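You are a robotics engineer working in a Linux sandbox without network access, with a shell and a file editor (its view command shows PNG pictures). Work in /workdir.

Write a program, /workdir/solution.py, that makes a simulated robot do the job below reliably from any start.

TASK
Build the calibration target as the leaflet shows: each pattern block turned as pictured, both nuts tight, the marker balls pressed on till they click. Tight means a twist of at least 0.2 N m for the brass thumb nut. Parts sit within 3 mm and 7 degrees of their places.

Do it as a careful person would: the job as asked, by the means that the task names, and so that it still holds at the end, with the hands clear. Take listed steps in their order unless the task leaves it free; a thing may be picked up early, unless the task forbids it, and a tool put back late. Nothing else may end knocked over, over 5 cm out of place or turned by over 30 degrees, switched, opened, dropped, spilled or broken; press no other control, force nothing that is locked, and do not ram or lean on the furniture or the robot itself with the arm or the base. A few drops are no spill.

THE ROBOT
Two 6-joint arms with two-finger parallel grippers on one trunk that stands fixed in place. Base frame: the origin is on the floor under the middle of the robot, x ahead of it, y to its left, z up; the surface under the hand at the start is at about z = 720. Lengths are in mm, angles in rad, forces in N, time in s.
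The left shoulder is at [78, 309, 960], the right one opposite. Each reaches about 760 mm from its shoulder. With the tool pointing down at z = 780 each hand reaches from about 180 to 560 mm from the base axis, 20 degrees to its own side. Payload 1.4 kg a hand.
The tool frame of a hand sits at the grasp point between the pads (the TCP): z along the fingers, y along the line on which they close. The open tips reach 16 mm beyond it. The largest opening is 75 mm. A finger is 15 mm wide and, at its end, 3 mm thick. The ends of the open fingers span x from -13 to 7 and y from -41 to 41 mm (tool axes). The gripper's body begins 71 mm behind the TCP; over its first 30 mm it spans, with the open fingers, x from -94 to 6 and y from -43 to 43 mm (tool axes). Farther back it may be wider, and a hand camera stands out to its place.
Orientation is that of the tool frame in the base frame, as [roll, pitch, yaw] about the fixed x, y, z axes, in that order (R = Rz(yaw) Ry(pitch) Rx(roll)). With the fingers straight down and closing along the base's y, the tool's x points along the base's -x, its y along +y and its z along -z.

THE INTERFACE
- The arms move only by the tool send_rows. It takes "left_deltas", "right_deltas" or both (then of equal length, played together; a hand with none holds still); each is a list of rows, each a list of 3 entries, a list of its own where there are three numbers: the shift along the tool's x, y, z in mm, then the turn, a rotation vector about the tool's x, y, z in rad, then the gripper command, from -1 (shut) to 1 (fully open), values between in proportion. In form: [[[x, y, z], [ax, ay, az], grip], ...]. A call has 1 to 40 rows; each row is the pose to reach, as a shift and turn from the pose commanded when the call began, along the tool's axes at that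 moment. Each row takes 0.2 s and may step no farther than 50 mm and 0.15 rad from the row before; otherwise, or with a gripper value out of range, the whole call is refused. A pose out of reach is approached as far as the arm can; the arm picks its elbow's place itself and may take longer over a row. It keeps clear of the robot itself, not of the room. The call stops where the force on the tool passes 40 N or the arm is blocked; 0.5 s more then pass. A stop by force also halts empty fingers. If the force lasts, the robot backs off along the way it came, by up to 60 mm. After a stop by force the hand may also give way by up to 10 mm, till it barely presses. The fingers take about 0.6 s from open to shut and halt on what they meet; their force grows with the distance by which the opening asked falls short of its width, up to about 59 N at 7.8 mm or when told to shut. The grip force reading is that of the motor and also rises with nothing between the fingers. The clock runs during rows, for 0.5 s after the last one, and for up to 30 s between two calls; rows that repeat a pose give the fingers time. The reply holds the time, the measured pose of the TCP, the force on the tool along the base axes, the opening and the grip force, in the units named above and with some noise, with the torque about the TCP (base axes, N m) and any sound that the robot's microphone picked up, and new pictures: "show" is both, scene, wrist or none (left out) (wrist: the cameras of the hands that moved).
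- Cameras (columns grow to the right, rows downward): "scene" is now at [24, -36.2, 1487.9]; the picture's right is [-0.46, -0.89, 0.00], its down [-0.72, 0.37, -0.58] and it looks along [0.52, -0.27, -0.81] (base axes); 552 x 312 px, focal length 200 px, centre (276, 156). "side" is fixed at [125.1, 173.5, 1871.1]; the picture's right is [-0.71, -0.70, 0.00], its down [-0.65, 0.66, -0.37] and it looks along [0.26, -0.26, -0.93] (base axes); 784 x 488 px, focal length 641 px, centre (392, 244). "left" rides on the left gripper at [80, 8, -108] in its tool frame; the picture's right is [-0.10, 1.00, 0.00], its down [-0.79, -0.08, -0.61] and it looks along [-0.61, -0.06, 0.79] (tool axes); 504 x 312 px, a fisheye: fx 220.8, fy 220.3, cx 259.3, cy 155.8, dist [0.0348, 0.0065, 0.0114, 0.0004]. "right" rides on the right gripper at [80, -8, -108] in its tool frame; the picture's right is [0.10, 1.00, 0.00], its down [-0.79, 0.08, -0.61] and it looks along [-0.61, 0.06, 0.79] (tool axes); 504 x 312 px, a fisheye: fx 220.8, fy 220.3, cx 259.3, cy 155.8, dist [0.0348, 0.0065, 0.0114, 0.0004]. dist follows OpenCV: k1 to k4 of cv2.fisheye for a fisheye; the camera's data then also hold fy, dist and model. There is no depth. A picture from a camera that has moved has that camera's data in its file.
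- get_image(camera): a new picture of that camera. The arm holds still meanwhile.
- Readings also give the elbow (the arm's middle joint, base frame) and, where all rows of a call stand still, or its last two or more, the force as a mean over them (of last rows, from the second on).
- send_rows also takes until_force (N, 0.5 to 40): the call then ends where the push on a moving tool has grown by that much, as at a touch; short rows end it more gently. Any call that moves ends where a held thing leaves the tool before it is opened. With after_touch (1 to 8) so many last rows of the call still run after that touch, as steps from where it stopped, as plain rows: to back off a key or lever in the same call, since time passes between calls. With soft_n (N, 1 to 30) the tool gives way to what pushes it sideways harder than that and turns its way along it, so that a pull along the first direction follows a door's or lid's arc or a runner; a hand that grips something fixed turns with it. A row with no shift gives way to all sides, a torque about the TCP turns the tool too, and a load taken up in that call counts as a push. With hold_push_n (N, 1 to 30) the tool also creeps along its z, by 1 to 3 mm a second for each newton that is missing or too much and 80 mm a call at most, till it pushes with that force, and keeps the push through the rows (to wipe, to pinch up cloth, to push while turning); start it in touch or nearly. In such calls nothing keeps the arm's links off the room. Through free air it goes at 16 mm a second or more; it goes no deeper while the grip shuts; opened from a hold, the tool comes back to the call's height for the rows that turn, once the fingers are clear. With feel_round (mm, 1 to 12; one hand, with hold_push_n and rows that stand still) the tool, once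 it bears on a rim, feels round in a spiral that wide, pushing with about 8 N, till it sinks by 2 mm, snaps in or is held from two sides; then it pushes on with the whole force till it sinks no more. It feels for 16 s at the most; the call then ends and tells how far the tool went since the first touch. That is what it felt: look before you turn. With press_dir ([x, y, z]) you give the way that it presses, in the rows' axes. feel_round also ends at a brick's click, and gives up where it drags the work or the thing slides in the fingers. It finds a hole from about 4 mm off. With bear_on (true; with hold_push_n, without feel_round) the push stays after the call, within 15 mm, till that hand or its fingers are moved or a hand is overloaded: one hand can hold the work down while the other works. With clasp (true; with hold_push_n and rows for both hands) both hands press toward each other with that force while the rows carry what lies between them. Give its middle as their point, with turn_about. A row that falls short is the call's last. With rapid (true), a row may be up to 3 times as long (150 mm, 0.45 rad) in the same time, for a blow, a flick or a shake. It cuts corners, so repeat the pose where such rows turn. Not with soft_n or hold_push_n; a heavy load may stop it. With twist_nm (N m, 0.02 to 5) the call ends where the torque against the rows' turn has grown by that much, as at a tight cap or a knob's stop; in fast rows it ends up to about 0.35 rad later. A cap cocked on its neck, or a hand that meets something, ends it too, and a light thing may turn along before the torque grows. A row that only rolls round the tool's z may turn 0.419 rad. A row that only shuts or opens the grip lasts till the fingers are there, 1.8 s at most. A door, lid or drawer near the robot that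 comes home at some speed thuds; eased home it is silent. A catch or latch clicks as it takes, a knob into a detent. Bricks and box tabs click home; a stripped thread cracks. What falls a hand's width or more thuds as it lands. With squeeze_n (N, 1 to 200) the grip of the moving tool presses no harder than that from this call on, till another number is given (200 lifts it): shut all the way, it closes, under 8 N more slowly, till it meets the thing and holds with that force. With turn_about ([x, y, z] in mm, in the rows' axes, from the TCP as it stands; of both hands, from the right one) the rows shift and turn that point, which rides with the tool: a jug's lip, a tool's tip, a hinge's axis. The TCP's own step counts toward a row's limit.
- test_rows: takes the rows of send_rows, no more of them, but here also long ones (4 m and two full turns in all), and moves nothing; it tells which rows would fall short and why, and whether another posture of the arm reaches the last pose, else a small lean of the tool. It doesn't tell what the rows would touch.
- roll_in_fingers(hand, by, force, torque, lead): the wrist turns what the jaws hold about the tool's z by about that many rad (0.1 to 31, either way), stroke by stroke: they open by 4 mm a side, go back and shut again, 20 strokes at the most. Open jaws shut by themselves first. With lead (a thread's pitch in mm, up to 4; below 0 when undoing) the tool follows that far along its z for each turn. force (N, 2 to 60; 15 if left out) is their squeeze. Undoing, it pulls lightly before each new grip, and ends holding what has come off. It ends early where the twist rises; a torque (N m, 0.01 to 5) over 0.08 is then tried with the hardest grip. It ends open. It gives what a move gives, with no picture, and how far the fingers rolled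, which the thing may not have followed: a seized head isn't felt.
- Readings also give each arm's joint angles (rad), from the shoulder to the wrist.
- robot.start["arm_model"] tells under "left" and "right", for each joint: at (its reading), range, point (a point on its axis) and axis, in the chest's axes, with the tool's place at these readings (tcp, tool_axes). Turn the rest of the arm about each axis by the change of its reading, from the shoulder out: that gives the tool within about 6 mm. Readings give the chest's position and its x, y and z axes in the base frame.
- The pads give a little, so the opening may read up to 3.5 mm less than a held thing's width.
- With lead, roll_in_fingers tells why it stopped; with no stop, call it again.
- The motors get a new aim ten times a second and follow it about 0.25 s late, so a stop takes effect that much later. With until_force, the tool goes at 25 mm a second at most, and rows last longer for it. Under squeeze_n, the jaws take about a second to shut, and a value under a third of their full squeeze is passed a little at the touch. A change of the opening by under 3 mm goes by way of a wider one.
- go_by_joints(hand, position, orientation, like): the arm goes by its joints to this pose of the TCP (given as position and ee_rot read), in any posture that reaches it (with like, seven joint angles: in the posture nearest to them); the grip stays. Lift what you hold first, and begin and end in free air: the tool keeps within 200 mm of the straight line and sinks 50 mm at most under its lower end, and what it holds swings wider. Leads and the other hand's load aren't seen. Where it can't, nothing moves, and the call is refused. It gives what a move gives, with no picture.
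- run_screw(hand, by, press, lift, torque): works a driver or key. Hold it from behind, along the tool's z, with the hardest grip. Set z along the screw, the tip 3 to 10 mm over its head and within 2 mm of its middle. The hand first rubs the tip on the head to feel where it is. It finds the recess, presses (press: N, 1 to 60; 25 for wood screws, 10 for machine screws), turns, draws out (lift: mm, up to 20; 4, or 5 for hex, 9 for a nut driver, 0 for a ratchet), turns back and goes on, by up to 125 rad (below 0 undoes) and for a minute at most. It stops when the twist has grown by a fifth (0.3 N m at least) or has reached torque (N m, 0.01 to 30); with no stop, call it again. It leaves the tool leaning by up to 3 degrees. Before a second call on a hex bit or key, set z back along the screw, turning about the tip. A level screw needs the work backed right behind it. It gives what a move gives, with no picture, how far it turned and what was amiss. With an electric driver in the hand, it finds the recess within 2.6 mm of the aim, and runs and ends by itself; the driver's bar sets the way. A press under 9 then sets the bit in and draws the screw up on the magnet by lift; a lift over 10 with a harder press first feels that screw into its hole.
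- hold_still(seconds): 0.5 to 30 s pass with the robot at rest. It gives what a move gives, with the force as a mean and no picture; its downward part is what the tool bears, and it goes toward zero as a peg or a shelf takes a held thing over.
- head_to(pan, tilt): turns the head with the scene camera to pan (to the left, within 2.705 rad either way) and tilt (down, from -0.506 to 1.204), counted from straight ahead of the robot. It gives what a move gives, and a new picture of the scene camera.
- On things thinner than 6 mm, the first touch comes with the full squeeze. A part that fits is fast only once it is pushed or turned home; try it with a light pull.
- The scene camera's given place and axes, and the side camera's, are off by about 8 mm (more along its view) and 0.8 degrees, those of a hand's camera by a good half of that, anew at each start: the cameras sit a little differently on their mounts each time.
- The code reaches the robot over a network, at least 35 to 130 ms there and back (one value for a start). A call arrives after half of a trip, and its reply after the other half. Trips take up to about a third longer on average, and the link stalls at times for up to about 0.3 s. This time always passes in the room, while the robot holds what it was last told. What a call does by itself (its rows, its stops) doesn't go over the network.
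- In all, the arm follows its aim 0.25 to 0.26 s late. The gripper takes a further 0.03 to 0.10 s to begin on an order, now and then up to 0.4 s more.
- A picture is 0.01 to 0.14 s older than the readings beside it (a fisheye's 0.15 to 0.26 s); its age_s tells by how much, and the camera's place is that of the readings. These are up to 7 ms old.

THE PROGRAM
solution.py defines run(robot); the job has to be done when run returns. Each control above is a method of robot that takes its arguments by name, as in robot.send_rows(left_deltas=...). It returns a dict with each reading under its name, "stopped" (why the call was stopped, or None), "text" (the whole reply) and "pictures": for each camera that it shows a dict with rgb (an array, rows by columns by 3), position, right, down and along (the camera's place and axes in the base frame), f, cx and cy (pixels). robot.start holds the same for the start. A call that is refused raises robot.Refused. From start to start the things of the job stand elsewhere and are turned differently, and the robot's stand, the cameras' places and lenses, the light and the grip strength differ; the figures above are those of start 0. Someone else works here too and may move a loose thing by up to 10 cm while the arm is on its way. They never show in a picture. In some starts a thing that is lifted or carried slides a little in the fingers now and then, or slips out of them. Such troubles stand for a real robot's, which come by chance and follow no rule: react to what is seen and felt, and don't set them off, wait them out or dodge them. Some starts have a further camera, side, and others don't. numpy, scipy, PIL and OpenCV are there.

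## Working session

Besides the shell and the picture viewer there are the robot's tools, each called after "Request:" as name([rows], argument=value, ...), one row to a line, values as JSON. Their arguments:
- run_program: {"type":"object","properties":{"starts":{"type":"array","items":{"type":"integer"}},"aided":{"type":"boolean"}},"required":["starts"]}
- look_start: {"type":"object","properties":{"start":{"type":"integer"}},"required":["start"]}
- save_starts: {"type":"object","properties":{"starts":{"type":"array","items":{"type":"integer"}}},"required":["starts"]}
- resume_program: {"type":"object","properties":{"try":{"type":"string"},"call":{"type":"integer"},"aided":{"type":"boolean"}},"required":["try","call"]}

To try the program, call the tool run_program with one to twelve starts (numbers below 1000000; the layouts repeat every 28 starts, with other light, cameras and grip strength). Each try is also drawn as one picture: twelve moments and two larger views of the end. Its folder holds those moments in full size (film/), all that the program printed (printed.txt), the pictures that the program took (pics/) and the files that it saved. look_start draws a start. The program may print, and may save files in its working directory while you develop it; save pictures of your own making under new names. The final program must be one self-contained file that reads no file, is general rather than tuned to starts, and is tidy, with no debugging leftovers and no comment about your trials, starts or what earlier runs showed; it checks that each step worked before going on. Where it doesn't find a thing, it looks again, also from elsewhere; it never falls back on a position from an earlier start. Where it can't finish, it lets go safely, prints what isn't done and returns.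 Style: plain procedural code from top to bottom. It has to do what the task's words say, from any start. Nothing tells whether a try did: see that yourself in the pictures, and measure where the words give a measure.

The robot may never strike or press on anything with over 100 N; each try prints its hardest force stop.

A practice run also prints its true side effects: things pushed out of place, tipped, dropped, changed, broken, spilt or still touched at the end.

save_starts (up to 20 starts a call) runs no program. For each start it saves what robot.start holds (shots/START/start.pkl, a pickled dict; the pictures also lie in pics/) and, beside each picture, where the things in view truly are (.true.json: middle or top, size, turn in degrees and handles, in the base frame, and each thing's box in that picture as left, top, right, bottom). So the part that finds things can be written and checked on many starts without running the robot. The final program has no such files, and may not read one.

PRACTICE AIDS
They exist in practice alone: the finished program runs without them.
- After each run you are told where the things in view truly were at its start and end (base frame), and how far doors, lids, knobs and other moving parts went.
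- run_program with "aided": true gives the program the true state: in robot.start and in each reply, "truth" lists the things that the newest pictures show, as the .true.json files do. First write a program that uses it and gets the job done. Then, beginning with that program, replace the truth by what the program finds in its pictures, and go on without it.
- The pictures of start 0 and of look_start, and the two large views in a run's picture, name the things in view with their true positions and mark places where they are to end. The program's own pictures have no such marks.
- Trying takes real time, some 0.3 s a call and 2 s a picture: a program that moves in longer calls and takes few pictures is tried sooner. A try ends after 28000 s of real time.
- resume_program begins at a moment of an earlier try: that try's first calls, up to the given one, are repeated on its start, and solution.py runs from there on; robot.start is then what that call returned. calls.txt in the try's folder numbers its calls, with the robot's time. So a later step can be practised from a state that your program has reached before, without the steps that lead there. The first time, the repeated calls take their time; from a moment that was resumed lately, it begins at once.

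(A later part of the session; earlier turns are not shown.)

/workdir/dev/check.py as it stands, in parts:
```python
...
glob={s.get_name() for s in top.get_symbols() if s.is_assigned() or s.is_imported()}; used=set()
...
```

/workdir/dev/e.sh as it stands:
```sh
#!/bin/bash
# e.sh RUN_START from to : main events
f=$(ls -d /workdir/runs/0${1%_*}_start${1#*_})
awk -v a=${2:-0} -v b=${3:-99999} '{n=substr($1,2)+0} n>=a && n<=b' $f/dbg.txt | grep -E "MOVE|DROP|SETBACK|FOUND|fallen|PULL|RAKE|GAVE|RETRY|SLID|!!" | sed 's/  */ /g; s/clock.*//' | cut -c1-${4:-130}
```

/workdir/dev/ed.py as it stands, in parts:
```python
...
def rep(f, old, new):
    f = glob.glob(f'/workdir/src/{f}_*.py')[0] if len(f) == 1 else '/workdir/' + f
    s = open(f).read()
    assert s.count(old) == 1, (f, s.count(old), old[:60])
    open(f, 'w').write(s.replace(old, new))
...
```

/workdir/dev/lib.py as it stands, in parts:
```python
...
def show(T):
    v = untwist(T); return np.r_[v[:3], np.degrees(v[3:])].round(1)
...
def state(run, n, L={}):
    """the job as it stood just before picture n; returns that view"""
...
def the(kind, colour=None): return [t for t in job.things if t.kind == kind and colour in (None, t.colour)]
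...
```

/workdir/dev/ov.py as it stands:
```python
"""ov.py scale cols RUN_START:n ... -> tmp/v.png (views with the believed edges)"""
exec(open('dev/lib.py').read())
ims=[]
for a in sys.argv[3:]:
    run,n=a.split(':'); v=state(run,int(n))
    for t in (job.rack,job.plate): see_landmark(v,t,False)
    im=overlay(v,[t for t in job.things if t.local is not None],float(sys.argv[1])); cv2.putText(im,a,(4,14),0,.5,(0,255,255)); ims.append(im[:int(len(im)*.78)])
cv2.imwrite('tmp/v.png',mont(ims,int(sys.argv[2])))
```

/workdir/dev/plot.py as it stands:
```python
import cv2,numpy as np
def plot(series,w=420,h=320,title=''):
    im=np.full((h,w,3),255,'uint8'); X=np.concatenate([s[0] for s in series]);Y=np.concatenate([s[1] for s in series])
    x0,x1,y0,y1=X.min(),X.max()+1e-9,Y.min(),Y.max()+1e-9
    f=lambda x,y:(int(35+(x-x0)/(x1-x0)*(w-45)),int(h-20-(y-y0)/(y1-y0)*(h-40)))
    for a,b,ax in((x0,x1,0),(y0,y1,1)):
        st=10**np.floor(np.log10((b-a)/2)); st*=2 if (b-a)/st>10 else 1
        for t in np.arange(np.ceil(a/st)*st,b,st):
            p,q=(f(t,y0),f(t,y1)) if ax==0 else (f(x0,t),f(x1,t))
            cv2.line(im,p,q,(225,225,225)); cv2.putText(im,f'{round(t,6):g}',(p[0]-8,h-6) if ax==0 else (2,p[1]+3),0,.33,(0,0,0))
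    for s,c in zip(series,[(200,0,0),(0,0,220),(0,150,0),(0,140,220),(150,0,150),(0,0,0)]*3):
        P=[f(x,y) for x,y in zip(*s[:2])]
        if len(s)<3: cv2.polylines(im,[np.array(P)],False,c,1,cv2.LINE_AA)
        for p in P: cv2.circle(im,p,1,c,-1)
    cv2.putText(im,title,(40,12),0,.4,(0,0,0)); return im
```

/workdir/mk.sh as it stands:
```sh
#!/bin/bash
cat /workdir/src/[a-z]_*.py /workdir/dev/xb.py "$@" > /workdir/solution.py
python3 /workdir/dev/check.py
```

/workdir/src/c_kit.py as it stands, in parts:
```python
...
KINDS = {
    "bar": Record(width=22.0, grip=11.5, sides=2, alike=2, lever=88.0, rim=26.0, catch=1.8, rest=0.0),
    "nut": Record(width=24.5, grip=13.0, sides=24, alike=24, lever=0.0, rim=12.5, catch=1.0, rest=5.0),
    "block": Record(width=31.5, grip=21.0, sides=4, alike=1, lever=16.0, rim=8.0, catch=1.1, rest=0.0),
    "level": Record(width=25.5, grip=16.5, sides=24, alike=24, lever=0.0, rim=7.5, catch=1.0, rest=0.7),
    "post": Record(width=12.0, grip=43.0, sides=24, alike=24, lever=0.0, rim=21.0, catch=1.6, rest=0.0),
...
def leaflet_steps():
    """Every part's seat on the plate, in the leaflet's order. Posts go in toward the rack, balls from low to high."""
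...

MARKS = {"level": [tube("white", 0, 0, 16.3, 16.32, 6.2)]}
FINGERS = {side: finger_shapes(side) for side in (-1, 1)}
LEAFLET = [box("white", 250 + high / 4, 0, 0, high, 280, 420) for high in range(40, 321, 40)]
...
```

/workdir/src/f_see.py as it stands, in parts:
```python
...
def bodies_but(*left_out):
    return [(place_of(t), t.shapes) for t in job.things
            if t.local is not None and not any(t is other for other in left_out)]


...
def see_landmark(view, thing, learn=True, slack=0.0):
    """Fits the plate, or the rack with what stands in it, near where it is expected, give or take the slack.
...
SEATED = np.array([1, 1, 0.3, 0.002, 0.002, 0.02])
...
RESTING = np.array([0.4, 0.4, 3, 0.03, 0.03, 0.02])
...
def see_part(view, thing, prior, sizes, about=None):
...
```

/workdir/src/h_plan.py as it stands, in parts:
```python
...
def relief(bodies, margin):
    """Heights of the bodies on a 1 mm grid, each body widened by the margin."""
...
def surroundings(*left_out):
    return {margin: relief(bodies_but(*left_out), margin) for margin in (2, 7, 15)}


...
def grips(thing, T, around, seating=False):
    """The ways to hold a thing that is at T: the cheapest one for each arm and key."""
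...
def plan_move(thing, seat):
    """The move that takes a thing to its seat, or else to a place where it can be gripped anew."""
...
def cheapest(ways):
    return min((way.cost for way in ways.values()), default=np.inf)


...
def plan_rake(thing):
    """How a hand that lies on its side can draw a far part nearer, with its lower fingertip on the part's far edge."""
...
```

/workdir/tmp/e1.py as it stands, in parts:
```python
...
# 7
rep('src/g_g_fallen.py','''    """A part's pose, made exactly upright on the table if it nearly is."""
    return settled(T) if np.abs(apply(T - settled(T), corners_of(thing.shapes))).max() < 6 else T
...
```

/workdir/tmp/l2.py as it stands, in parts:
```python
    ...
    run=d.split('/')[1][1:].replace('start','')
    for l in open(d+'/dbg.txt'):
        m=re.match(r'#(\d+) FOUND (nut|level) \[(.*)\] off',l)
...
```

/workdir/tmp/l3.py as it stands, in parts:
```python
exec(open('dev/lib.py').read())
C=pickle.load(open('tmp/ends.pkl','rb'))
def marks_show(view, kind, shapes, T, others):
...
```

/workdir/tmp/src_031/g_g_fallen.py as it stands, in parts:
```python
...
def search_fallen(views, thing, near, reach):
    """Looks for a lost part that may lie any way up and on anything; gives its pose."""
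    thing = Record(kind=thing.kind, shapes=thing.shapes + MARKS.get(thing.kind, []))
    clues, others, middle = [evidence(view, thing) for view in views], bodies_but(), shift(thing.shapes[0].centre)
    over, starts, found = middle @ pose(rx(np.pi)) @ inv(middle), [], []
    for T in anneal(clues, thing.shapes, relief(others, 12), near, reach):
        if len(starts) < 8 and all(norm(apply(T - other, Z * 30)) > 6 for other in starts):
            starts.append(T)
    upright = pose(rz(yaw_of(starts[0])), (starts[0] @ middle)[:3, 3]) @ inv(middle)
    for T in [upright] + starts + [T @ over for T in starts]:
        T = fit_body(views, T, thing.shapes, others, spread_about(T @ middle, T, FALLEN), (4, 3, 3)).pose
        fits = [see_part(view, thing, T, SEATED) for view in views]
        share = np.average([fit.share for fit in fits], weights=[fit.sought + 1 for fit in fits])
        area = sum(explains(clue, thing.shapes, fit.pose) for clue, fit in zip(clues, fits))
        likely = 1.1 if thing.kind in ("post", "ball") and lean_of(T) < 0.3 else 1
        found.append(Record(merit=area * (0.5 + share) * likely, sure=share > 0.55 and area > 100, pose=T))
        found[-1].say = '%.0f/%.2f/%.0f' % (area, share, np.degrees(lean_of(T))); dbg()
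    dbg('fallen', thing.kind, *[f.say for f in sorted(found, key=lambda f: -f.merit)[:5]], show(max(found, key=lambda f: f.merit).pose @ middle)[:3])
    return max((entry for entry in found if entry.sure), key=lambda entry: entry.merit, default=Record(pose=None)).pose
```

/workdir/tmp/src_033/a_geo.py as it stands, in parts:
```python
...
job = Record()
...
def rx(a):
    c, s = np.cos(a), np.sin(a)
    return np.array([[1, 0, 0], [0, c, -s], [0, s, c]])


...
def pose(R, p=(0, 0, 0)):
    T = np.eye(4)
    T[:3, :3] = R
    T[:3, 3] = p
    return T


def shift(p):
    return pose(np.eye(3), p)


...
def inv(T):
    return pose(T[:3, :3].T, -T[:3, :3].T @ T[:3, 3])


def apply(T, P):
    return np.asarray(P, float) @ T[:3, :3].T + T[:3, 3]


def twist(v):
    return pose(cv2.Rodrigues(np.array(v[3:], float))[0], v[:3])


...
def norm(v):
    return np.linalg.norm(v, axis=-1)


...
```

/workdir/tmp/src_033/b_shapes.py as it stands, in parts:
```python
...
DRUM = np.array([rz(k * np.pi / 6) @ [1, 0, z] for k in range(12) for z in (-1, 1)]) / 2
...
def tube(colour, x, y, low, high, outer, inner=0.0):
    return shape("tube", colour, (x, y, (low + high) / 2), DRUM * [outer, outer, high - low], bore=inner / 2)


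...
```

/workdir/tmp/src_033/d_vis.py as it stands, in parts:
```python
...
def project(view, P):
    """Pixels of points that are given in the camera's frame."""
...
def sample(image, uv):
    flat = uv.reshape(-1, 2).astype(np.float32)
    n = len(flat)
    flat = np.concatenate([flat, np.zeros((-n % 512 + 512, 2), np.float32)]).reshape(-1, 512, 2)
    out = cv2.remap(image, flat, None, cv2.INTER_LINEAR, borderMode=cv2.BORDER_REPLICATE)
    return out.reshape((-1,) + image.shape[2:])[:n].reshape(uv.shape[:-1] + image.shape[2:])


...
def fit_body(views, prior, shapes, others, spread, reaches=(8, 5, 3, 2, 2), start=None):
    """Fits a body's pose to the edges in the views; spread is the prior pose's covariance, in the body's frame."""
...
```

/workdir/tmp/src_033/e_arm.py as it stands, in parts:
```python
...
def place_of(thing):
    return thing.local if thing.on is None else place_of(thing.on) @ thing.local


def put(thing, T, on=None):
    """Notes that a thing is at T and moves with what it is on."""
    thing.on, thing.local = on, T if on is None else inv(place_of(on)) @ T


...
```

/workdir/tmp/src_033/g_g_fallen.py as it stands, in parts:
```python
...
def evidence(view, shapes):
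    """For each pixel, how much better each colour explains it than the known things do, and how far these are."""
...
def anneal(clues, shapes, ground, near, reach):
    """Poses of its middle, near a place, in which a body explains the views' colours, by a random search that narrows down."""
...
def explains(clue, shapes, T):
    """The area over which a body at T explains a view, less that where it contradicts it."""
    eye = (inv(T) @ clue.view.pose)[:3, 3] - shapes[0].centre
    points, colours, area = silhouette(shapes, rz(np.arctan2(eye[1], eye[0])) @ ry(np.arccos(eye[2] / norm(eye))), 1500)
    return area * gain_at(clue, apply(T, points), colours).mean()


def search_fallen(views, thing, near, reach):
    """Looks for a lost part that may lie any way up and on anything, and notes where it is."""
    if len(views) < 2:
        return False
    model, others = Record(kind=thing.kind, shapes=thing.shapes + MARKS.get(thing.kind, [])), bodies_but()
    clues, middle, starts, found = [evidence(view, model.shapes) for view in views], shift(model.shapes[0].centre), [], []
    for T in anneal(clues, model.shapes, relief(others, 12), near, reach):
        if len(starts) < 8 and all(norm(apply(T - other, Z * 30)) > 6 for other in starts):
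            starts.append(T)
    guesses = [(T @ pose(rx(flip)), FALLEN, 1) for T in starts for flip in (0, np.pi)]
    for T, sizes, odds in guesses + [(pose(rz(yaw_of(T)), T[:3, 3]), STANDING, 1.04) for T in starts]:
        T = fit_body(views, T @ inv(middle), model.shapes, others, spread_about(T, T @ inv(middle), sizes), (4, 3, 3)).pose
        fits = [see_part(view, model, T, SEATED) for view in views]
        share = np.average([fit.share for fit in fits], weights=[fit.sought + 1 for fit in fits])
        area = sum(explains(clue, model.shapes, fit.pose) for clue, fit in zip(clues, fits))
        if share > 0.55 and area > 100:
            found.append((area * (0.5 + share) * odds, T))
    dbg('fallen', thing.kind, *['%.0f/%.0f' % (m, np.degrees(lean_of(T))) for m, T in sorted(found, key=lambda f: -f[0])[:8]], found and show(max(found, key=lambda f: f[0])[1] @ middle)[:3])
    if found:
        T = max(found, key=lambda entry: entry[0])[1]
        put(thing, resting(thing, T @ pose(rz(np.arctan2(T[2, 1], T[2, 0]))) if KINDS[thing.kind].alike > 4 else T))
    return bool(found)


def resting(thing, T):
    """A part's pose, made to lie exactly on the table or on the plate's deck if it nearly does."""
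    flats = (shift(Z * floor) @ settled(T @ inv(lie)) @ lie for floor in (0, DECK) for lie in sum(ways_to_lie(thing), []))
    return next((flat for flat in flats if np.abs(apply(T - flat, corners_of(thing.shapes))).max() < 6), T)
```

View /workdir/tmp/v.png

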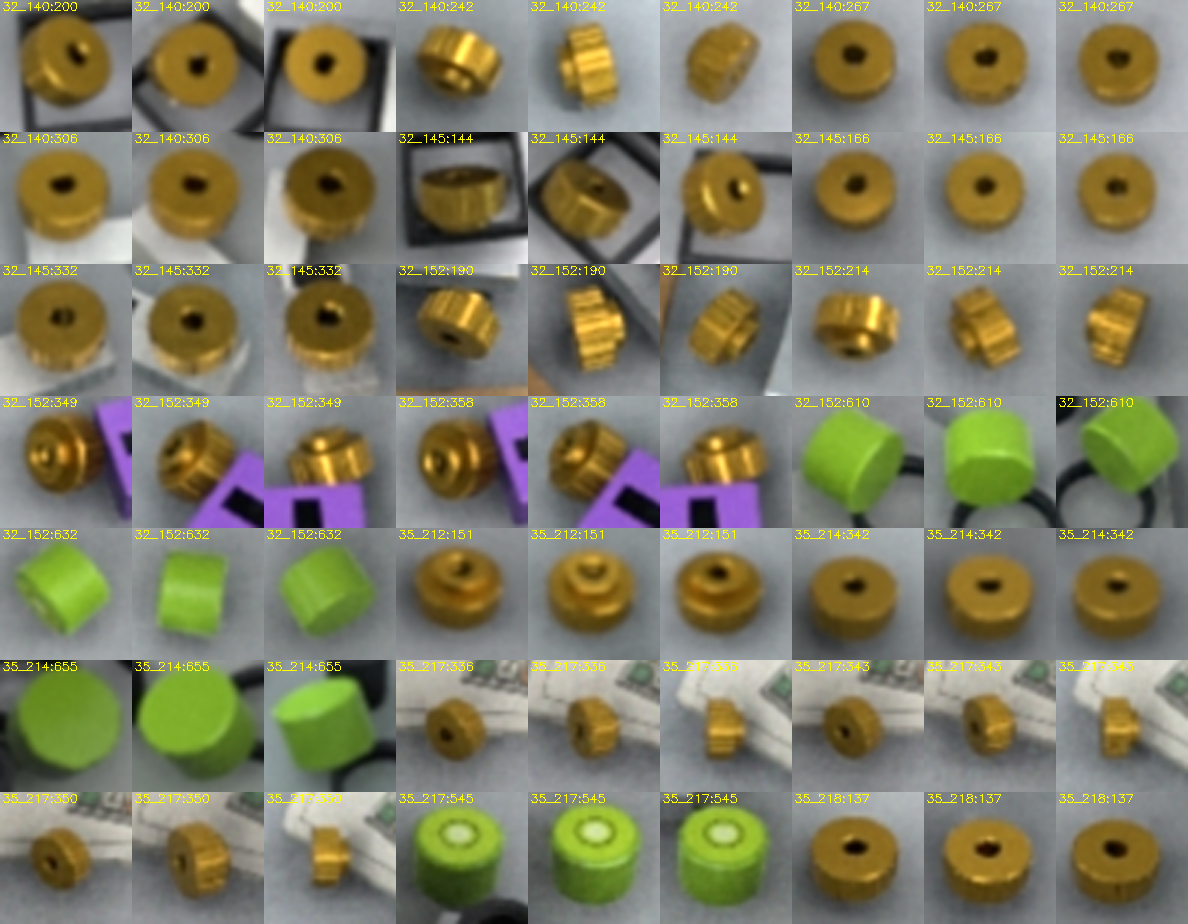

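```bash
cd /workdir && export OMP_NUM_THREADS=1 OPENBLAS_NUM_THREADS=1 && cat dev/ed.py && cp -r src tmp/src_035 && cat > tmp/e.py <<'E'
exec(open('dev/ed.py').read())
G='src/g_g_fallen.py'
rep('c','''MARKS = {"level": [tube("white", 0, 0, 16.3, 16.32, 6.2)]}
''','''# The bubble and the hole: height, facing, diameter of the plain face round them, and brightness against that face.
END_MARKS = {"level": [(16.5, 1, 18, 1.36)], "nut": [(14.5, 1, 12, 0.6), (0, -1, 12, 0.6)]}
''')
rep(G,'''def search_fallen(''','''def marks_show(view, thing, T):
    """How much a view speaks for the marks on a round part's ends being where they would be at T."""
    local, vote = inv(view.pose) @ T, 0.0
    for height, facing, face, contrast in END_MARKS[thing.kind]:
        eye = inv(local)[:3, 3] - Z * height
        rings = np.array([DRUM[::2] * [diameter, diameter, 0] + Z * height for diameter in (2.5, face)])
        mark, around = sample(view.image, project(view, apply(local, rings))).mean((1, 2)) + 1
        vote += max(facing * eye[2] / norm(eye) - 0.3, 0) * ((mark / around - 1) / (contrast - 1) - 0.5)
    return vote


def right_way_round(views, thing, T):
    """T, or T turned end for end if the views show the part's bubble or hole that way."""
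    flip, vote = shift(2 * thing.shapes[0].centre) @ pose(rx(np.pi)), 0.0
    for view in views if thing.kind in END_MARKS else []:
        seen = fit_body([view], T, thing.shapes[:1], bodies_but(thing), np.diag([1.5] * 3 + [0.002] * 3) ** 2, (3, 2)).pose
        vote += marks_show(view, thing, seen) - marks_show(view, thing, seen @ flip)
    dbg('way round', round(vote, 2))
    return T if vote >= 0 else T @ flip


def search_fallen(''')
rep(G,'''    model, others = Record(kind=thing.kind, shapes=thing.shapes + MARKS.get(thing.kind, [])), bodies_but()
    clues, middle, starts, found = [evidence(view, model.shapes) for view in views], shift(model.shapes[0].centre), [], []
    for T in anneal(clues, model.shapes, relief(others, 12), near, reach):''','''    shapes, others = thing.shapes, bodies_but()
    clues, middle, starts, found = [evidence(view, shapes) for view in views], shift(shapes[0].centre), [], []
    for T in anneal(clues, shapes, relief(others, 12), near, reach):''')
rep(G,'''T @ inv(middle), model.shapes, others''','''T @ inv(middle), shapes, others''')
rep(G,'''see_part(view, model, T, SEATED)''','''see_part(view, thing, T, SEATED)''')
rep(G,'''explains(clue, model.shapes, fit.pose)''','''explains(clue, shapes, fit.pose)''')
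rep(G,'''        T = max(found, key=lambda entry: entry[0])[1]
''','''        T = right_way_round(views, thing, max(found, key=lambda entry: entry[0])[1])
''')
E
python3 tmp/e.py && ./mk.sh && grep -h "sits" runs/03[35]_*/dbg.txt | wc -l && cat > tmp/l4.py <<'E'
exec(open('dev/lib.py').read())
import re
def dbg(*a):
    if a[0]=='way round': print(a[1],end=' ')
for d in sorted(glob.glob('runs/03[35]_*')):
    run=d.split('/')[1][1:].replace('start',''); state.__defaults__[0].clear(); prev=''
    print(run,end=': ')
    for l in open(d+'/dbg.txt'):
        if ' sits ' in l and prev.split()[1] in ('nut','level'):
            kind=prev.split()[1]; v=state(run,int(l.split()[0][1:])); see_landmark(v,job.plate,False)
            best=None
            for seat in leaflet_steps():
                for t in the(kind):
                    if seat.kind==kind and t.local is not None and norm((place_of(t)-place_of(seat))[:2,3])<8 and norm((v.arm.local-place_of(seat))[:2,3])<40:
                        f=see_part(v,t,place_of(seat)@shift(Z*KINDS[kind].rest),RESTING); print(kind[0],end=' '); right_way_round([v],t,f.pose); print('z%.1f'%(inv(place_of(seat))@f.pose)[2,3],end=' | ')
        prev=l
    print()
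E
python3 tmp/l4.py
```

```text
"""tiny helper: rep(file, old, new)"""
import glob
def rep(f, old, new):
    f = glob.glob(f'/workdir/src/{f}_*.py')[0] if len(f) == 1 else '/workdir/' + f
    s = open(f).read()
    assert s.count(old) == 1, (f, s.count(old), old[:60])
    open(f, 'w').write(s.replace(old, new))
def fn(f, name, new):
    """replace a whole top-level function"""
    import re
    f = glob.glob(f'/workdir/src/{f}_*.py')[0]
    s = open(f).read()
    m = re.search(r'^def %s\(.*?(?=\n\n\n|\n*\Z)' % name, s, re.S | re.M)
    assert m, name
    rest = s[m.end():] if new.strip() else s[m.end():].lstrip('\n')
    open(f, 'w').write(s[:m.start()] + new.strip('\n') + rest)
unused ['finger_shapes', 'os', 'sys']
attributes never set {'keep', 'default_rng', 'choice', 'uniform'}
253
33_200: n 0.83 z5.4 | n 1.09 z5.5 | l 0.26 z0.2 | 
33_201: n 0.83 z5.4 | n 1.01 z5.5 | l 0.25 z0.8 | 
33_202: n 0.84 z5.4 | n 0.91 z5.6 | l 0.25 z0.4 | 
33_203: n 0.77 z5.4 | n 0.95 z5.6 | l 0.25 z0.5 | 
33_204: n 0.65 z5.3 | n 0.78 z5.8 | l 0.25 z0.4 | 
33_205: n 0.57 z5.5 | n 0.51 z5.6 | l 0.22 z0.3 | 
33_206: n 0.58 z5.6 | n 1.26 z5.5 | l 0.15 z0.8 | 
33_207: n 0.82 z5.6 | n 0.94 z5.5 | l 0.23 z0.3 | 
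33_208: n 1.03 z5.5 | n 0.64 z6.0 | l 0.26 z0.1 | 
33_209: n 0.75 z5.4 | n 0.72 z5.6 | l 0.28 z0.6 | 
33_210: 
33_211: n 0.78 z5.4 | n 1.08 z5.5 | l 0.3 z-0.1 | 
35_212: n -0.57 z-3.6 | 
35_213: n 0.64 z5.4 | n 0.61 z5.9 | 
35_214: n 1.07 z5.4 | n 1.27 z5.3 | 
35_215: n 0.77 z5.5 | n -0.05 z5.5 | l 0.28 z0.9 | 
35_216: n 0.67 z5.3 | n 1.04 z5.7 | l 0.26 z0.7 | 
35_217: n 1.24 z5.4 | 
35_218: n 0.83 z5.4 | n 1.24 z5.4 | l 0.28 z0.9 | 
35_220: n 0.86 z5.5 | n 0.74 z5.8 | l 0.24 z-0.1 | 
```

```bash
cd /workdir && export OMP_NUM_THREADS=1 OPENBLAS_NUM_THREADS=1 && for r in 213 214 215 216 217 218 220; do echo == $r; dev/e.sh 35_$r 0 9999 125 | grep -E "DROP (post|ball)|FOUND (post|ball)|GAVE|SETBACK.*(post|ball)" | uniq -f1 | head -32; done
```

```text
== 213
#1284 !! GAVE UP too many setbacks
#1305 !! DROP post blue [485.4 57.5 856.4 0.3 0.5 0.5]
#1320 FOUND post [497.2 126.2 734. 0. 0. 153.8] off 295.4
#1354 SETBACK the post doesn't sit right
#1361 FOUND post [ 522.6 -163.9 720. 0. 0. 133.2] off 31.0
#1446 !! DROP post red [513.7 43.6 836.3 -0.2 0.3 -11.9]
#1461 FOUND post [ 563.1 172.6 725.7 -104.3 -37.6 -104.3] off 235.2
#1483 FOUND post [286.8 172.1 725.7 69.2 -69.3 69.2] off 283.7
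== 214
#1304 !! GAVE UP too many setbacks
#1325 !! DROP post blue [490.4 -26.4 780.2 -0.3 -0.1 -45.4]
#1331 SETBACK the post has slipped out
#1340 FOUND post [489.7 -26.3 734. 0. 0. 166.8] off 212.8
#1484 !! DROP post blue [492.5 -29.3 780.6 -0.8 0. -45.3]
== 215
#771 !! DROP post red [511.2 -19.3 783. -0.1 0.1 -63.5]
#780 FOUND post [527.1 9.9 734. 0. 0. 121.8] off 31.0
#848 !! DROP ball pearl [436.9 158.1 857.5 -1. 0.6 -22.2]
#912 !! GAVE UP the pearl ball isn't to be found
== 216
#636 !! DROP post black [484.2 -1.7 777.2 0.2 0.2 -0.5]
#652 FOUND post [617.9 102.8 725.7 91.1 -52. 91.1] off 201.4
#678 FOUND post [287. 20.3 725.7 -69.5 -69.2 -69.5] off 240.4
#683 SETBACK the black post has moved
#690 FOUND post [286.4 124.8 725.7 69.8 -69. 69.8] off 233.7
#755 !! DROP post red [425.8 388.8 772.1 0.1 0.7 16.5]
#818 !! GAVE UP the red post isn't to be found
#833 !! DROP post blue [485.2 120.8 774.9 -0.1 0.2 3.1]
#848 FOUND post [508.4 123.5 725.7 123.4 -8. 123.4] off 105.9
#872 FOUND post [ 284.1 -184.2 725.7 69.3 -69.3 69.3] off 389.2
#910 !! DROP ball pearl [384.5 282. 830.1 0.4 -0.2 19.8]
#918 FOUND ball [397.1 302.3 735.9 106.2 -14.5 129.3] off 409.8
#949 FOUND ball [266.7 159.5 729.5 -80. -46.8 -97. ] off 354.9
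#972 FOUND ball [285.6 147. 720. 0. 0. -61.1] off 309.9
#1059 !! DROP ball pearl [483.2 85.4 856.7 0.2 0.7 -30.7]
#1074 FOUND ball [442.4 233.1 736.1 -51.4 -68.2 -60.8] off 211.5
#1074 SETBACK no way to grip the ball
#1082 FOUND ball [442.2 233.1 736.5 -52.1 -68.5 -61. ] off 211.7
#1082 SETBACK no way to grip the ball
#1090 FOUND ball [442.1 232.7 736.5 -51.8 -68.3 -61. ] off 211.3
#1090 SETBACK no way to grip the ball
#1098 FOUND ball [442. 232.8 736.4 -51.2 -67.9 -61. ] off 211.2
#1098 SETBACK no way to grip the ball
#1099 !! GAVE UP too many setbacks
== 217
#351 !! GAVE UP too many setbacks
#1328 !! DROP post blue [498.4 -0.3 778.7 -0.3 0.6 -7.9]
#1344 FOUND post [ 488.2 81.8 734. -0. -0. -150.7] off 156.8
#1387 SETBACK the post doesn't sit right
#1394 FOUND post [524.2 -58.6 734. 0. 0. 160.2] off 35.7
== 218
#557 !! GAVE UP too many setbacks
#840 !! DROP post red [496.2 256.9 837.3 0.1 0.8 19.2]
#855 FOUND post [429.1 310.8 739.7 81.8 -60.2 81.8] off 268.7
#855 SETBACK no way to grip the post
#863 FOUND post [429.5 309.9 739.7 81.7 -60.3 81.7] off 267.8
#863 SETBACK no way to grip the post
#871 FOUND post [429.4 309.6 739.7 81.7 -60.3 81.7] off 267.7
#871 SETBACK no way to grip the post
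#879 FOUND post [429. 310.2 739.7 81.9 -60.2 81.9] off 268.2
#879 SETBACK no way to grip the post
#880 !! GAVE UP too many setbacks
#919 !! DROP ball pearl [501.7 20.5 865.5 0.2 0.2 -5.7]
#948 FOUND ball [ 769.9 -654. 720. 0. 0. 0. ] off 647.0
#948 SETBACK no way to grip the ball
#1005 FOUND ball [498. 120.5 720. 0. 0. -0. ] off 215.1
== 220
#616 !! DROP post blue [450.9 336.9 849.3 0.2 0.9 4.3]
#631 FOUND post [463.5 356.2 736.9 132. -12.1 111.6] off 441.4
#655 FOUND post [277.3 428. 725.7 -47. -80.8 -47. ] off 609.8
#721 !! DROP post red [528.1 86.8 832.4 -0.1 -0. -45.1]
#736 FOUND post [551.5 226.8 725.7 -86.3 -56.4 -86.3] off 313.7
#760 FOUND post [ 271.7 -104.9 725.7 90.8 -52.3 90.8] off 247.3
#798 !! DROP post black [495.3 144.6 772.7 0.3 0.4 -16.9]
#813 FOUND post [470.1 234.8 723.8 61. -61.4 73.7] off 160.1
```

```bash
cd /workdir && export OMP_NUM_THREADS=1 OPENBLAS_NUM_THREADS=1 && dev/e.sh 35_213 1284 1420 125; grep -E "^#13(5[0-4]|4[0-9]) " runs/035_start213/dbg.txt | grep -E "at \[|sits" | sed 's/  */ /g'; dev/e.sh 35_217 1310 1420 125;  grep -E "^#138[0-7] " runs/035_start217/dbg.txt | grep -E "at \[|sits" | sed 's/  */ /g'; python3 dev/ov.py 1 3 35_213:1318 35_213:1354 35_213:1359 35_217:1342 35_217:1387 35_217:1392 35_218:851 35_218:853 35_218:855 35_216:1070 35_216:1072 35_216:1074
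```

```text
#1284 !! GAVE UP too many setbacks
#1292 MOVE post blue left 0.74 tilt 24 [505.6 186.2 18.4] -> [482.7 38.2 732.8] 
#1304 !! heard: thud
#1305 !! DROP post blue [485.4 57.5 856.4 0.3 0.5 0.5]
#1305 SETBACK dropped
#1313 fallen post 2062/0 2031/0 1995/180 1978/0 1964/0 1862/180 [497.9 125.3 768.1]
#1320 fallen post 2748/1 2545/1 2463/0 2384/179 2363/1 2230/179 [497.5 126. 768.2]
#1320 FOUND post [497.2 126.2 734. 0. 0. 153.8] off 295.4
#1320 MOVE post blue right 0.8 tilt 41 [497.2 126.2 153.8] -> [ 497.4 -169.1 732.5] 
#1354 SETBACK the post doesn't sit right
#1361 fallen post 2437/0 2422/0 2393/1 2379/1 2293/179 2290/179 [ 522.7 -164. 758.2]
#1361 FOUND post [ 522.6 -163.9 720. 0. 0. 133.2] off 31.0
#1361 MOVE post blue right 0.39 tilt 25 [ 522.6 -163.9 133.2] -> [ 495.2 -172.3 732.3] 
#1384 MOVE post red left 0.85 tilt 41 [455.3 338. 17.9] -> [ 473.1 -130.5 734.8] 
#1411 MOVE post black left 0.66 tilt 32 [518.1 138.4 18.5] -> [481.5 -49.7 736.4] 
#1340 at [ 1.8 1.9 26.3 0.1 -0.6 0.1] [ 0. -1. 3.] 
#1342 at [ 0.1 1.7 26.2 0.2 -0.4 0.2] [-1. -0. 3.] 
#1344 at [ 7.8 4.4 19. 0.8 -1.7 0.2] [1. 1. 1.] 
#1346 at [ 7.8 4.5 16.7 0.7 -1.9 0.3] [ 1. -1. 3.] 
#1348 at [11.2 6.4 4.1 1.8 -2.1 0.6] [-2. -1. 5.] 
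#1350 at [18.2 7.2 -2.4 2. -3.6 0.2] [ 2. -0. 1.] 
#1354 sits 0.44/45 [-0. 0. -2.2 -2.1 1.1 0. ]
#1314 MOVE post blue left 0.69 tilt 33 [465.4 151.1 9.9] -> [491.7 -72.9 735.3] 
#1328 !! DROP post blue [498.4 -0.3 778.7 -0.3 0.6 -7.9]
#1328 SETBACK dropped
#1337 fallen post 2201/0 2196/0 2113/0 2109/0 2051/0 2010/180 2009/180 1980/0 [488.6 83.6 770.2]
#1344 fallen post 3735/0 3593/0 3592/1 3478/180 3075/2 2895/178 [488.3 81.9 769.4]
#1344 FOUND post [ 488.2 81.8 734. -0. -0. -150.7] off 156.8
#1344 MOVE post blue right 0.58 tilt 33 [ 488.2 81.8 -150.7] -> [491.1 -75. 735.1] 
#1368 RETRY post [-0. -0. -0.]
#1387 SETBACK the post doesn't sit right
#1394 fallen post 2904/0 2900/0 2787/0 2782/0 2745/180 2739/180 [524.2 -58.6 772.9]
#1394 FOUND post [524.2 -58.6 734. 0. 0. 160.2] off 35.7
#1394 MOVE post blue right 0.49 tilt 25 [524.2 -58.6 160.2] -> [492.2 -74.6 733.8] 
#1419 MOVE ball pearl right 0.2 tilt 25 [409.8 86.8 9.7] -> [ 487. -244.8 789.4] 
#1381 at [19.6 9.9 3.4 2.1 -3.7 0.1] [-3. -2. 10.] 
#1383 at [27.1 13.9 3.2 2.5 -5.4 0.1] [-3. -2. 10.] 
#1387 sits 0.30/29 [ 0.3 -0.4 0. 1.3 0.8 0. ]
```

View /workdir/tmp/v.png

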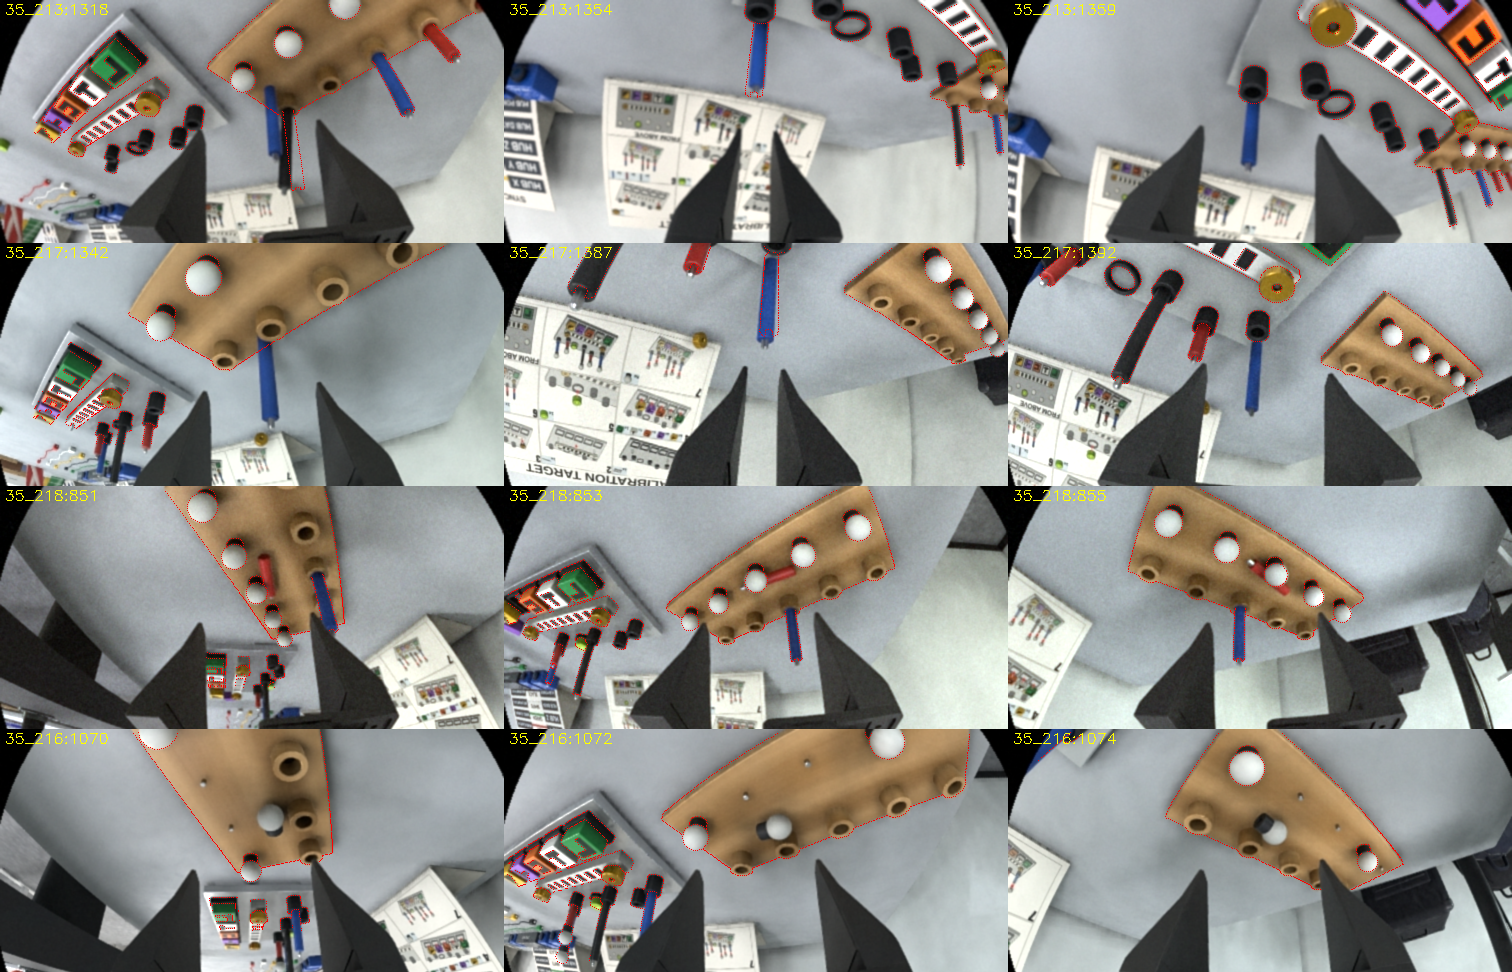

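```bash
cd /workdir && export OMP_NUM_THREADS=1 OPENBLAS_NUM_THREADS=1 && cat > tmp/m1.py <<'E'
import glob,re,numpy as np
R={'bar':26,'nut':12.5,'block':8,'level':7.5,'post':21,'ball':7}
out={}; zs={}
for d in sorted(glob.glob('runs/03[035]_*')):
    kind=None; cur=[]
    for l in open(d+'/dbg.txt'):
        a=l.split()
        if len(a)<2: continue
        if a[1]=='MOVE': kind=a[2]; cur=[]
        if a[1]=='RETRY': cur=[]
        if a[1]=='at':
            w=np.array(l.split('[')[1].split(']')[0].split(),float)
            if w[2]<R[kind]-.5: out.setdefault(kind,[]).append((round(np.hypot(*w[:2]),1),d[6:]+a[0]))
        if a[1]=='sits':
            w=np.array(l.split('[')[1].split(']')[0].split(),float); zs.setdefault(kind,[]).append(w[2])
for k,v in out.items(): print(k,len(v),[(float(a),b) for a,b in sorted(v)[-9 if k=='post' else -4:]], np.sort(zs.get(k,[]))[:4])
E
python3 tmp/m1.py; cat > tmp/m2.py <<'E'
exec(open('dev/lib.py').read())
for run,n,kind,w in [('35_218',855,'post',[429.1,310.8,739.7,81.8,-60.2,81.8]),('35_216',1074,'ball',[442.4,233.1,736.1,-51.4,-68.2,-60.8]),('35_217',336,'nut',[721.9,-61.,732.4,-10.5,-89.6,-10.5]),('32_152',358,'nut',[370.,-193.9,740.3,100.8,-96.3,45.9])]:
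    state.__defaults__[0].clear(); state(run,n); t=[t for t in the(kind) if t.local is None][0]; job.seats=leaflet_steps()
    t.upright=False; put(t,resting(t,twist(np.r_[w[:3],np.radians(w[3:])]))); print(show(t.local),apply(t.local,t.shapes[0].centre), apply(inv(place_of(job.rack))@t.local,[[0,0,0],t.shapes[0].centre]))
    t0=time.time(); g=grips(t,t.local,surroundings(t)); print(run,len(g),cheapest(g),time.time()-t0)
    r=plan_rake(t); print('rake',r.cost, r.cost<np.inf and r.way)
    if g:
        t0=time.time(); m=plan_move(t,[s for s in job.seats if s.kind==kind and s.colour==t.colour][0]); print('move',m.cost,time.time()-t0)
E
python3 tmp/m2.py
```

```text
bar 66 [(2.5, '33_start203#102'), (2.5, '33_start203#104'), (2.5, '33_start203#106'), (4.2, '33_start208#113')] [-1.4 -1.2 -1.2 -1.1]
nut 134 [(2.7, '30_start119#298'), (2.7, '30_start119#302'), (2.7, '30_start119#304'), (2.8, '30_start119#300')] [-8.6  0.3  0.3  0.3]
block 223 [(1.8, '33_start208#427'), (1.8, '35_start215#530'), (2.0, '33_start208#492'), (2.1, '30_start121#656')] [-2.  -2.  -1.7 -1.7]
level 60 [(1.3, '35_start220#598'), (1.4, '30_start121#832'), (2.0, '30_start121#830'), (2.0, '35_start220#600')] [-0.8 -0.1 -0.1 -0. ]
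post 349 [(9.0, '35_start213#1344'), (9.0, '35_start213#1346'), (12.7, '35_start217#1375'), (12.9, '35_start213#1348'), (13.3, '35_start217#1377'), (16.0, '35_start217#1379'), (19.6, '35_start213#1350'), (22.0, '35_start217#1381'), (30.5, '35_start217#1383')] [-2.2 -1.8 -1.7 -1.4]
ball 240 [(4.7, '30_start119#861'), (4.7, '30_start130#915'), (4.8, '30_start130#913'), (5.2, '30_start135#839')] []
[429.1 310.8 739.7  81.8 -60.2  81.8] [437.27 284.54 739.7 ] [[-10.41  34.19  19.43]
 [-16.21   7.31  19.62]]
35_218 0 inf 0.3009490966796875
rake inf False
[442.4 233.1 736.1 -51.4 -68.2 -60.8] [437.51 250.16 739.1 ] [[  6.48 -64.01  16.16]
 [  7.53 -46.28  19.12]]
35_216 0 inf 0.3737947940826416
rake -2.7842930456569173 [-94.28 -74.24  -0.  ]
[721.9 -61.  732.4 -10.5 -89.6 -10.5] [712.76 -58.83 732.4 ] [[ 249.3  -250.81   11.87]
 [ 240.64 -247.14   11.88]]
35_217 0 inf 0.06327104568481445
rake inf False
[ 370.  -193.9  740.3  100.8  -96.3   45.9] [ 370.33 -200.98  734.13] [[ -64.11 -471.11   21.57]
 [ -64.52 -478.2    15.42]]
32_152 0 inf 0.31111693382263184
rake inf False
```

```bash
cd /workdir && dev/e.sh 35_218 380 840 170 | grep -v fallen | head -60; grep -E "^#(99[0-9]|100[0-3]) " runs/035_start216/dbg.txt | grep -E "MOVE|!!|SETBACK" | cut -c1-330
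```

```text
#391 MOVE block green right 0.29 tilt 25 [ 518.3 -371.4 -62.6] -> [379.3 78.3 734.1] 
#410 RETRY block [-0. -1. -0.]
#421 MOVE block white right 0.28 tilt 16 [ 380.7 -227.2 158.1] -> [ 410. -214.9 720. ] 
#433 !! DROP block white [ 376.5 -227.4 755.3 -6.1 -1.1 -179.7]
#433 SETBACK dropped
#441 FOUND block [ 376.1 -232.6 720. 0. 0. 136.5] off 262.8
#441 MOVE block white right 0.3 tilt 16 [ 376.1 -232.6 136.5] -> [ 410. -239.9 720. ] 
#459 MOVE block white right 0.2 tilt 16 [ 410.2 -239.4 29.7] -> [377.4 31.4 733.3] 
#480 MOVE block orange right 0.18 tilt 16 [259.3 115.8 91.7] -> [377.6 -12.2 735.4] 
#505 MOVE block purple right 0.12 tilt 16 [ 484.2 -278. 7.1] -> [376.5 -58.7 735.1] 
#517 !! DROP block purple [393.5 -82.7 781.5 -0.3 0.7 0.3]
#517 SETBACK dropped
#532 FOUND block [ 380.5 -147. 735.7 88.9 16.4 16.4] off 115.6
#532 MOVE block purple right 1.09 tilt -41 [ 380.5 -147. 16.4] -> [ 435. -239.9 720. ] 
#537 !! right hand out of reach, approached as far as the arm can: row 9 (row 9: joint 4 at its end (1 is at the shoulder); short by 4.0 mm and 0.052 rad)
#538 SETBACK the right hand was stopped
#539 MOVE block purple right 1.61 tilt -41 [ 377.8 -145.5 86.3] -> [ 435. -239.9 720. ] 
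#543 !! right hand out of reach, approached as far as the arm can: row 33 (row 33: joint 4 at its end (1 is at the shoulder); short by 3.0 mm and 0.052 rad)
#544 SETBACK the right hand was stopped
#545 MOVE block purple right 1.96 tilt -41 [ 381.7 -146. 19. ] -> [ 435. -239.9 720. ] 
#551 !! right hand out of reach, approached as far as the arm can: row 34 (row 34: joint 4 at its end (1 is at the shoulder); short by 3.0 mm and 0.052 rad)
#552 SETBACK the right hand was stopped
#553 MOVE block purple right 2.24 tilt -41 [ 381. -146.4 88.8] -> [ 435. -239.9 720. ] 
#556 SETBACK the purple block has moved
#557 !! GAVE UP too many setbacks
#557 MOVE block yellow right 0.66 tilt 33 [ 629.3 -263.3 -25.6] -> [ 373.8 -105.5 733.4] 
#569 !! DROP block yellow [ 412.3 -110.5 778.7 -0.2 0.5 -3.7]
#569 SETBACK dropped
#584 FOUND block [ 441. -222.2 744.2 -19.9 178.9 0. ] off 168.9
#584 MOVE block yellow right 5.48 tilt -41 [ 441. -222.2 0. ] -> [285. 173.1 735.7] 
#608 FOUND block [285.4 177.7 735.7 -69.6 -69.1 -69.6] off 327.9
#608 MOVE block yellow left 1.1 tilt -41 [285.4 177.7 -69.6] -> [260. 10.1 720. ] 
#612 !! left hand out of reach, approached as far as the arm can: row 17 (row 17: the arm would meet the robot's body; short by 1.0 mm and 0.052 rad)
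#612 SETBACK the left hand was stopped
#614 MOVE block yellow left 1.48 tilt -41 [283.5 176.2 125.2] -> [260. 10.1 720. ] 
#635 FOUND block [265.1 3. 720. 0. 0. 90.6] off 159.8
#635 MOVE block yellow right 0.1 tilt 16 [265.1 3. 90.6] -> [ 376.2 -110.5 736.4] 
#661 MOVE level lime right 0.67 tilt 33 [ 615.6 -178.7 0. ] -> [496.7 -43.8 735.1] 
#673 !! DROP level lime [ 603.1 -164.7 755.5 -0.5 0.6 1.4]
#673 SETBACK dropped
#681 FOUND level [ 599.9 -195.5 720. -0. -0. -112.5] off 181.6
#681 MOVE level lime right 0.38 tilt 25 [ 599.9 -195.5 -112.5] -> [496.1 -47.1 731.3] 
#706 RETRY level [ 0.7 0.4 -0. ]
#715 RETRY level [-0. -0. -0.]
#724 RETRY level [-1.5 -0.9 -0. ]
#739 MOVE post blue left 0.93 tilt 40 [507.3 256.1 29.8] -> [ 499. -122.6 734.3] 
#762 RETRY post [-0. -0. -0.]
#775 MOVE post red left 0.63 tilt 32 [429.1 395.1 29.8] -> [477.3 -81.9 734.1] 
#801 MOVE post black left 0.54 tilt 24 [534.5 211.9 29.8] -> [481.2 0.3 735.2] 
#828 MOVE post red left 0.42 tilt 24 [455.4 349. 29.8] -> [502.3 44. 734.8] 
#839 !! heard: thud
#840 !! DROP post red [496.2 256.9 837.3 0.1 0.8 19.2]
#840 SETBACK dropped
#995 !! heard: snap
#999 MOVE ball pearl right 0.76 tilt 41 [401.8 231.2  19.7] -> [ 501.6 -126.4  813.9] clock 2362.5 cpu 353
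#1000 !! right hand out of reach, approached as far as the arm can: row 25 (row 25: the arm would meet the other arm; short by 5.0 mm and 0.0 rad)
#1001 SETBACK the right arm was stopped
#1002 MOVE ball pearl left 0.33 tilt 16 [401.8 231.2  19.7] -> [310.   51.1 720. ] clock 2371.9 cpu 362
```

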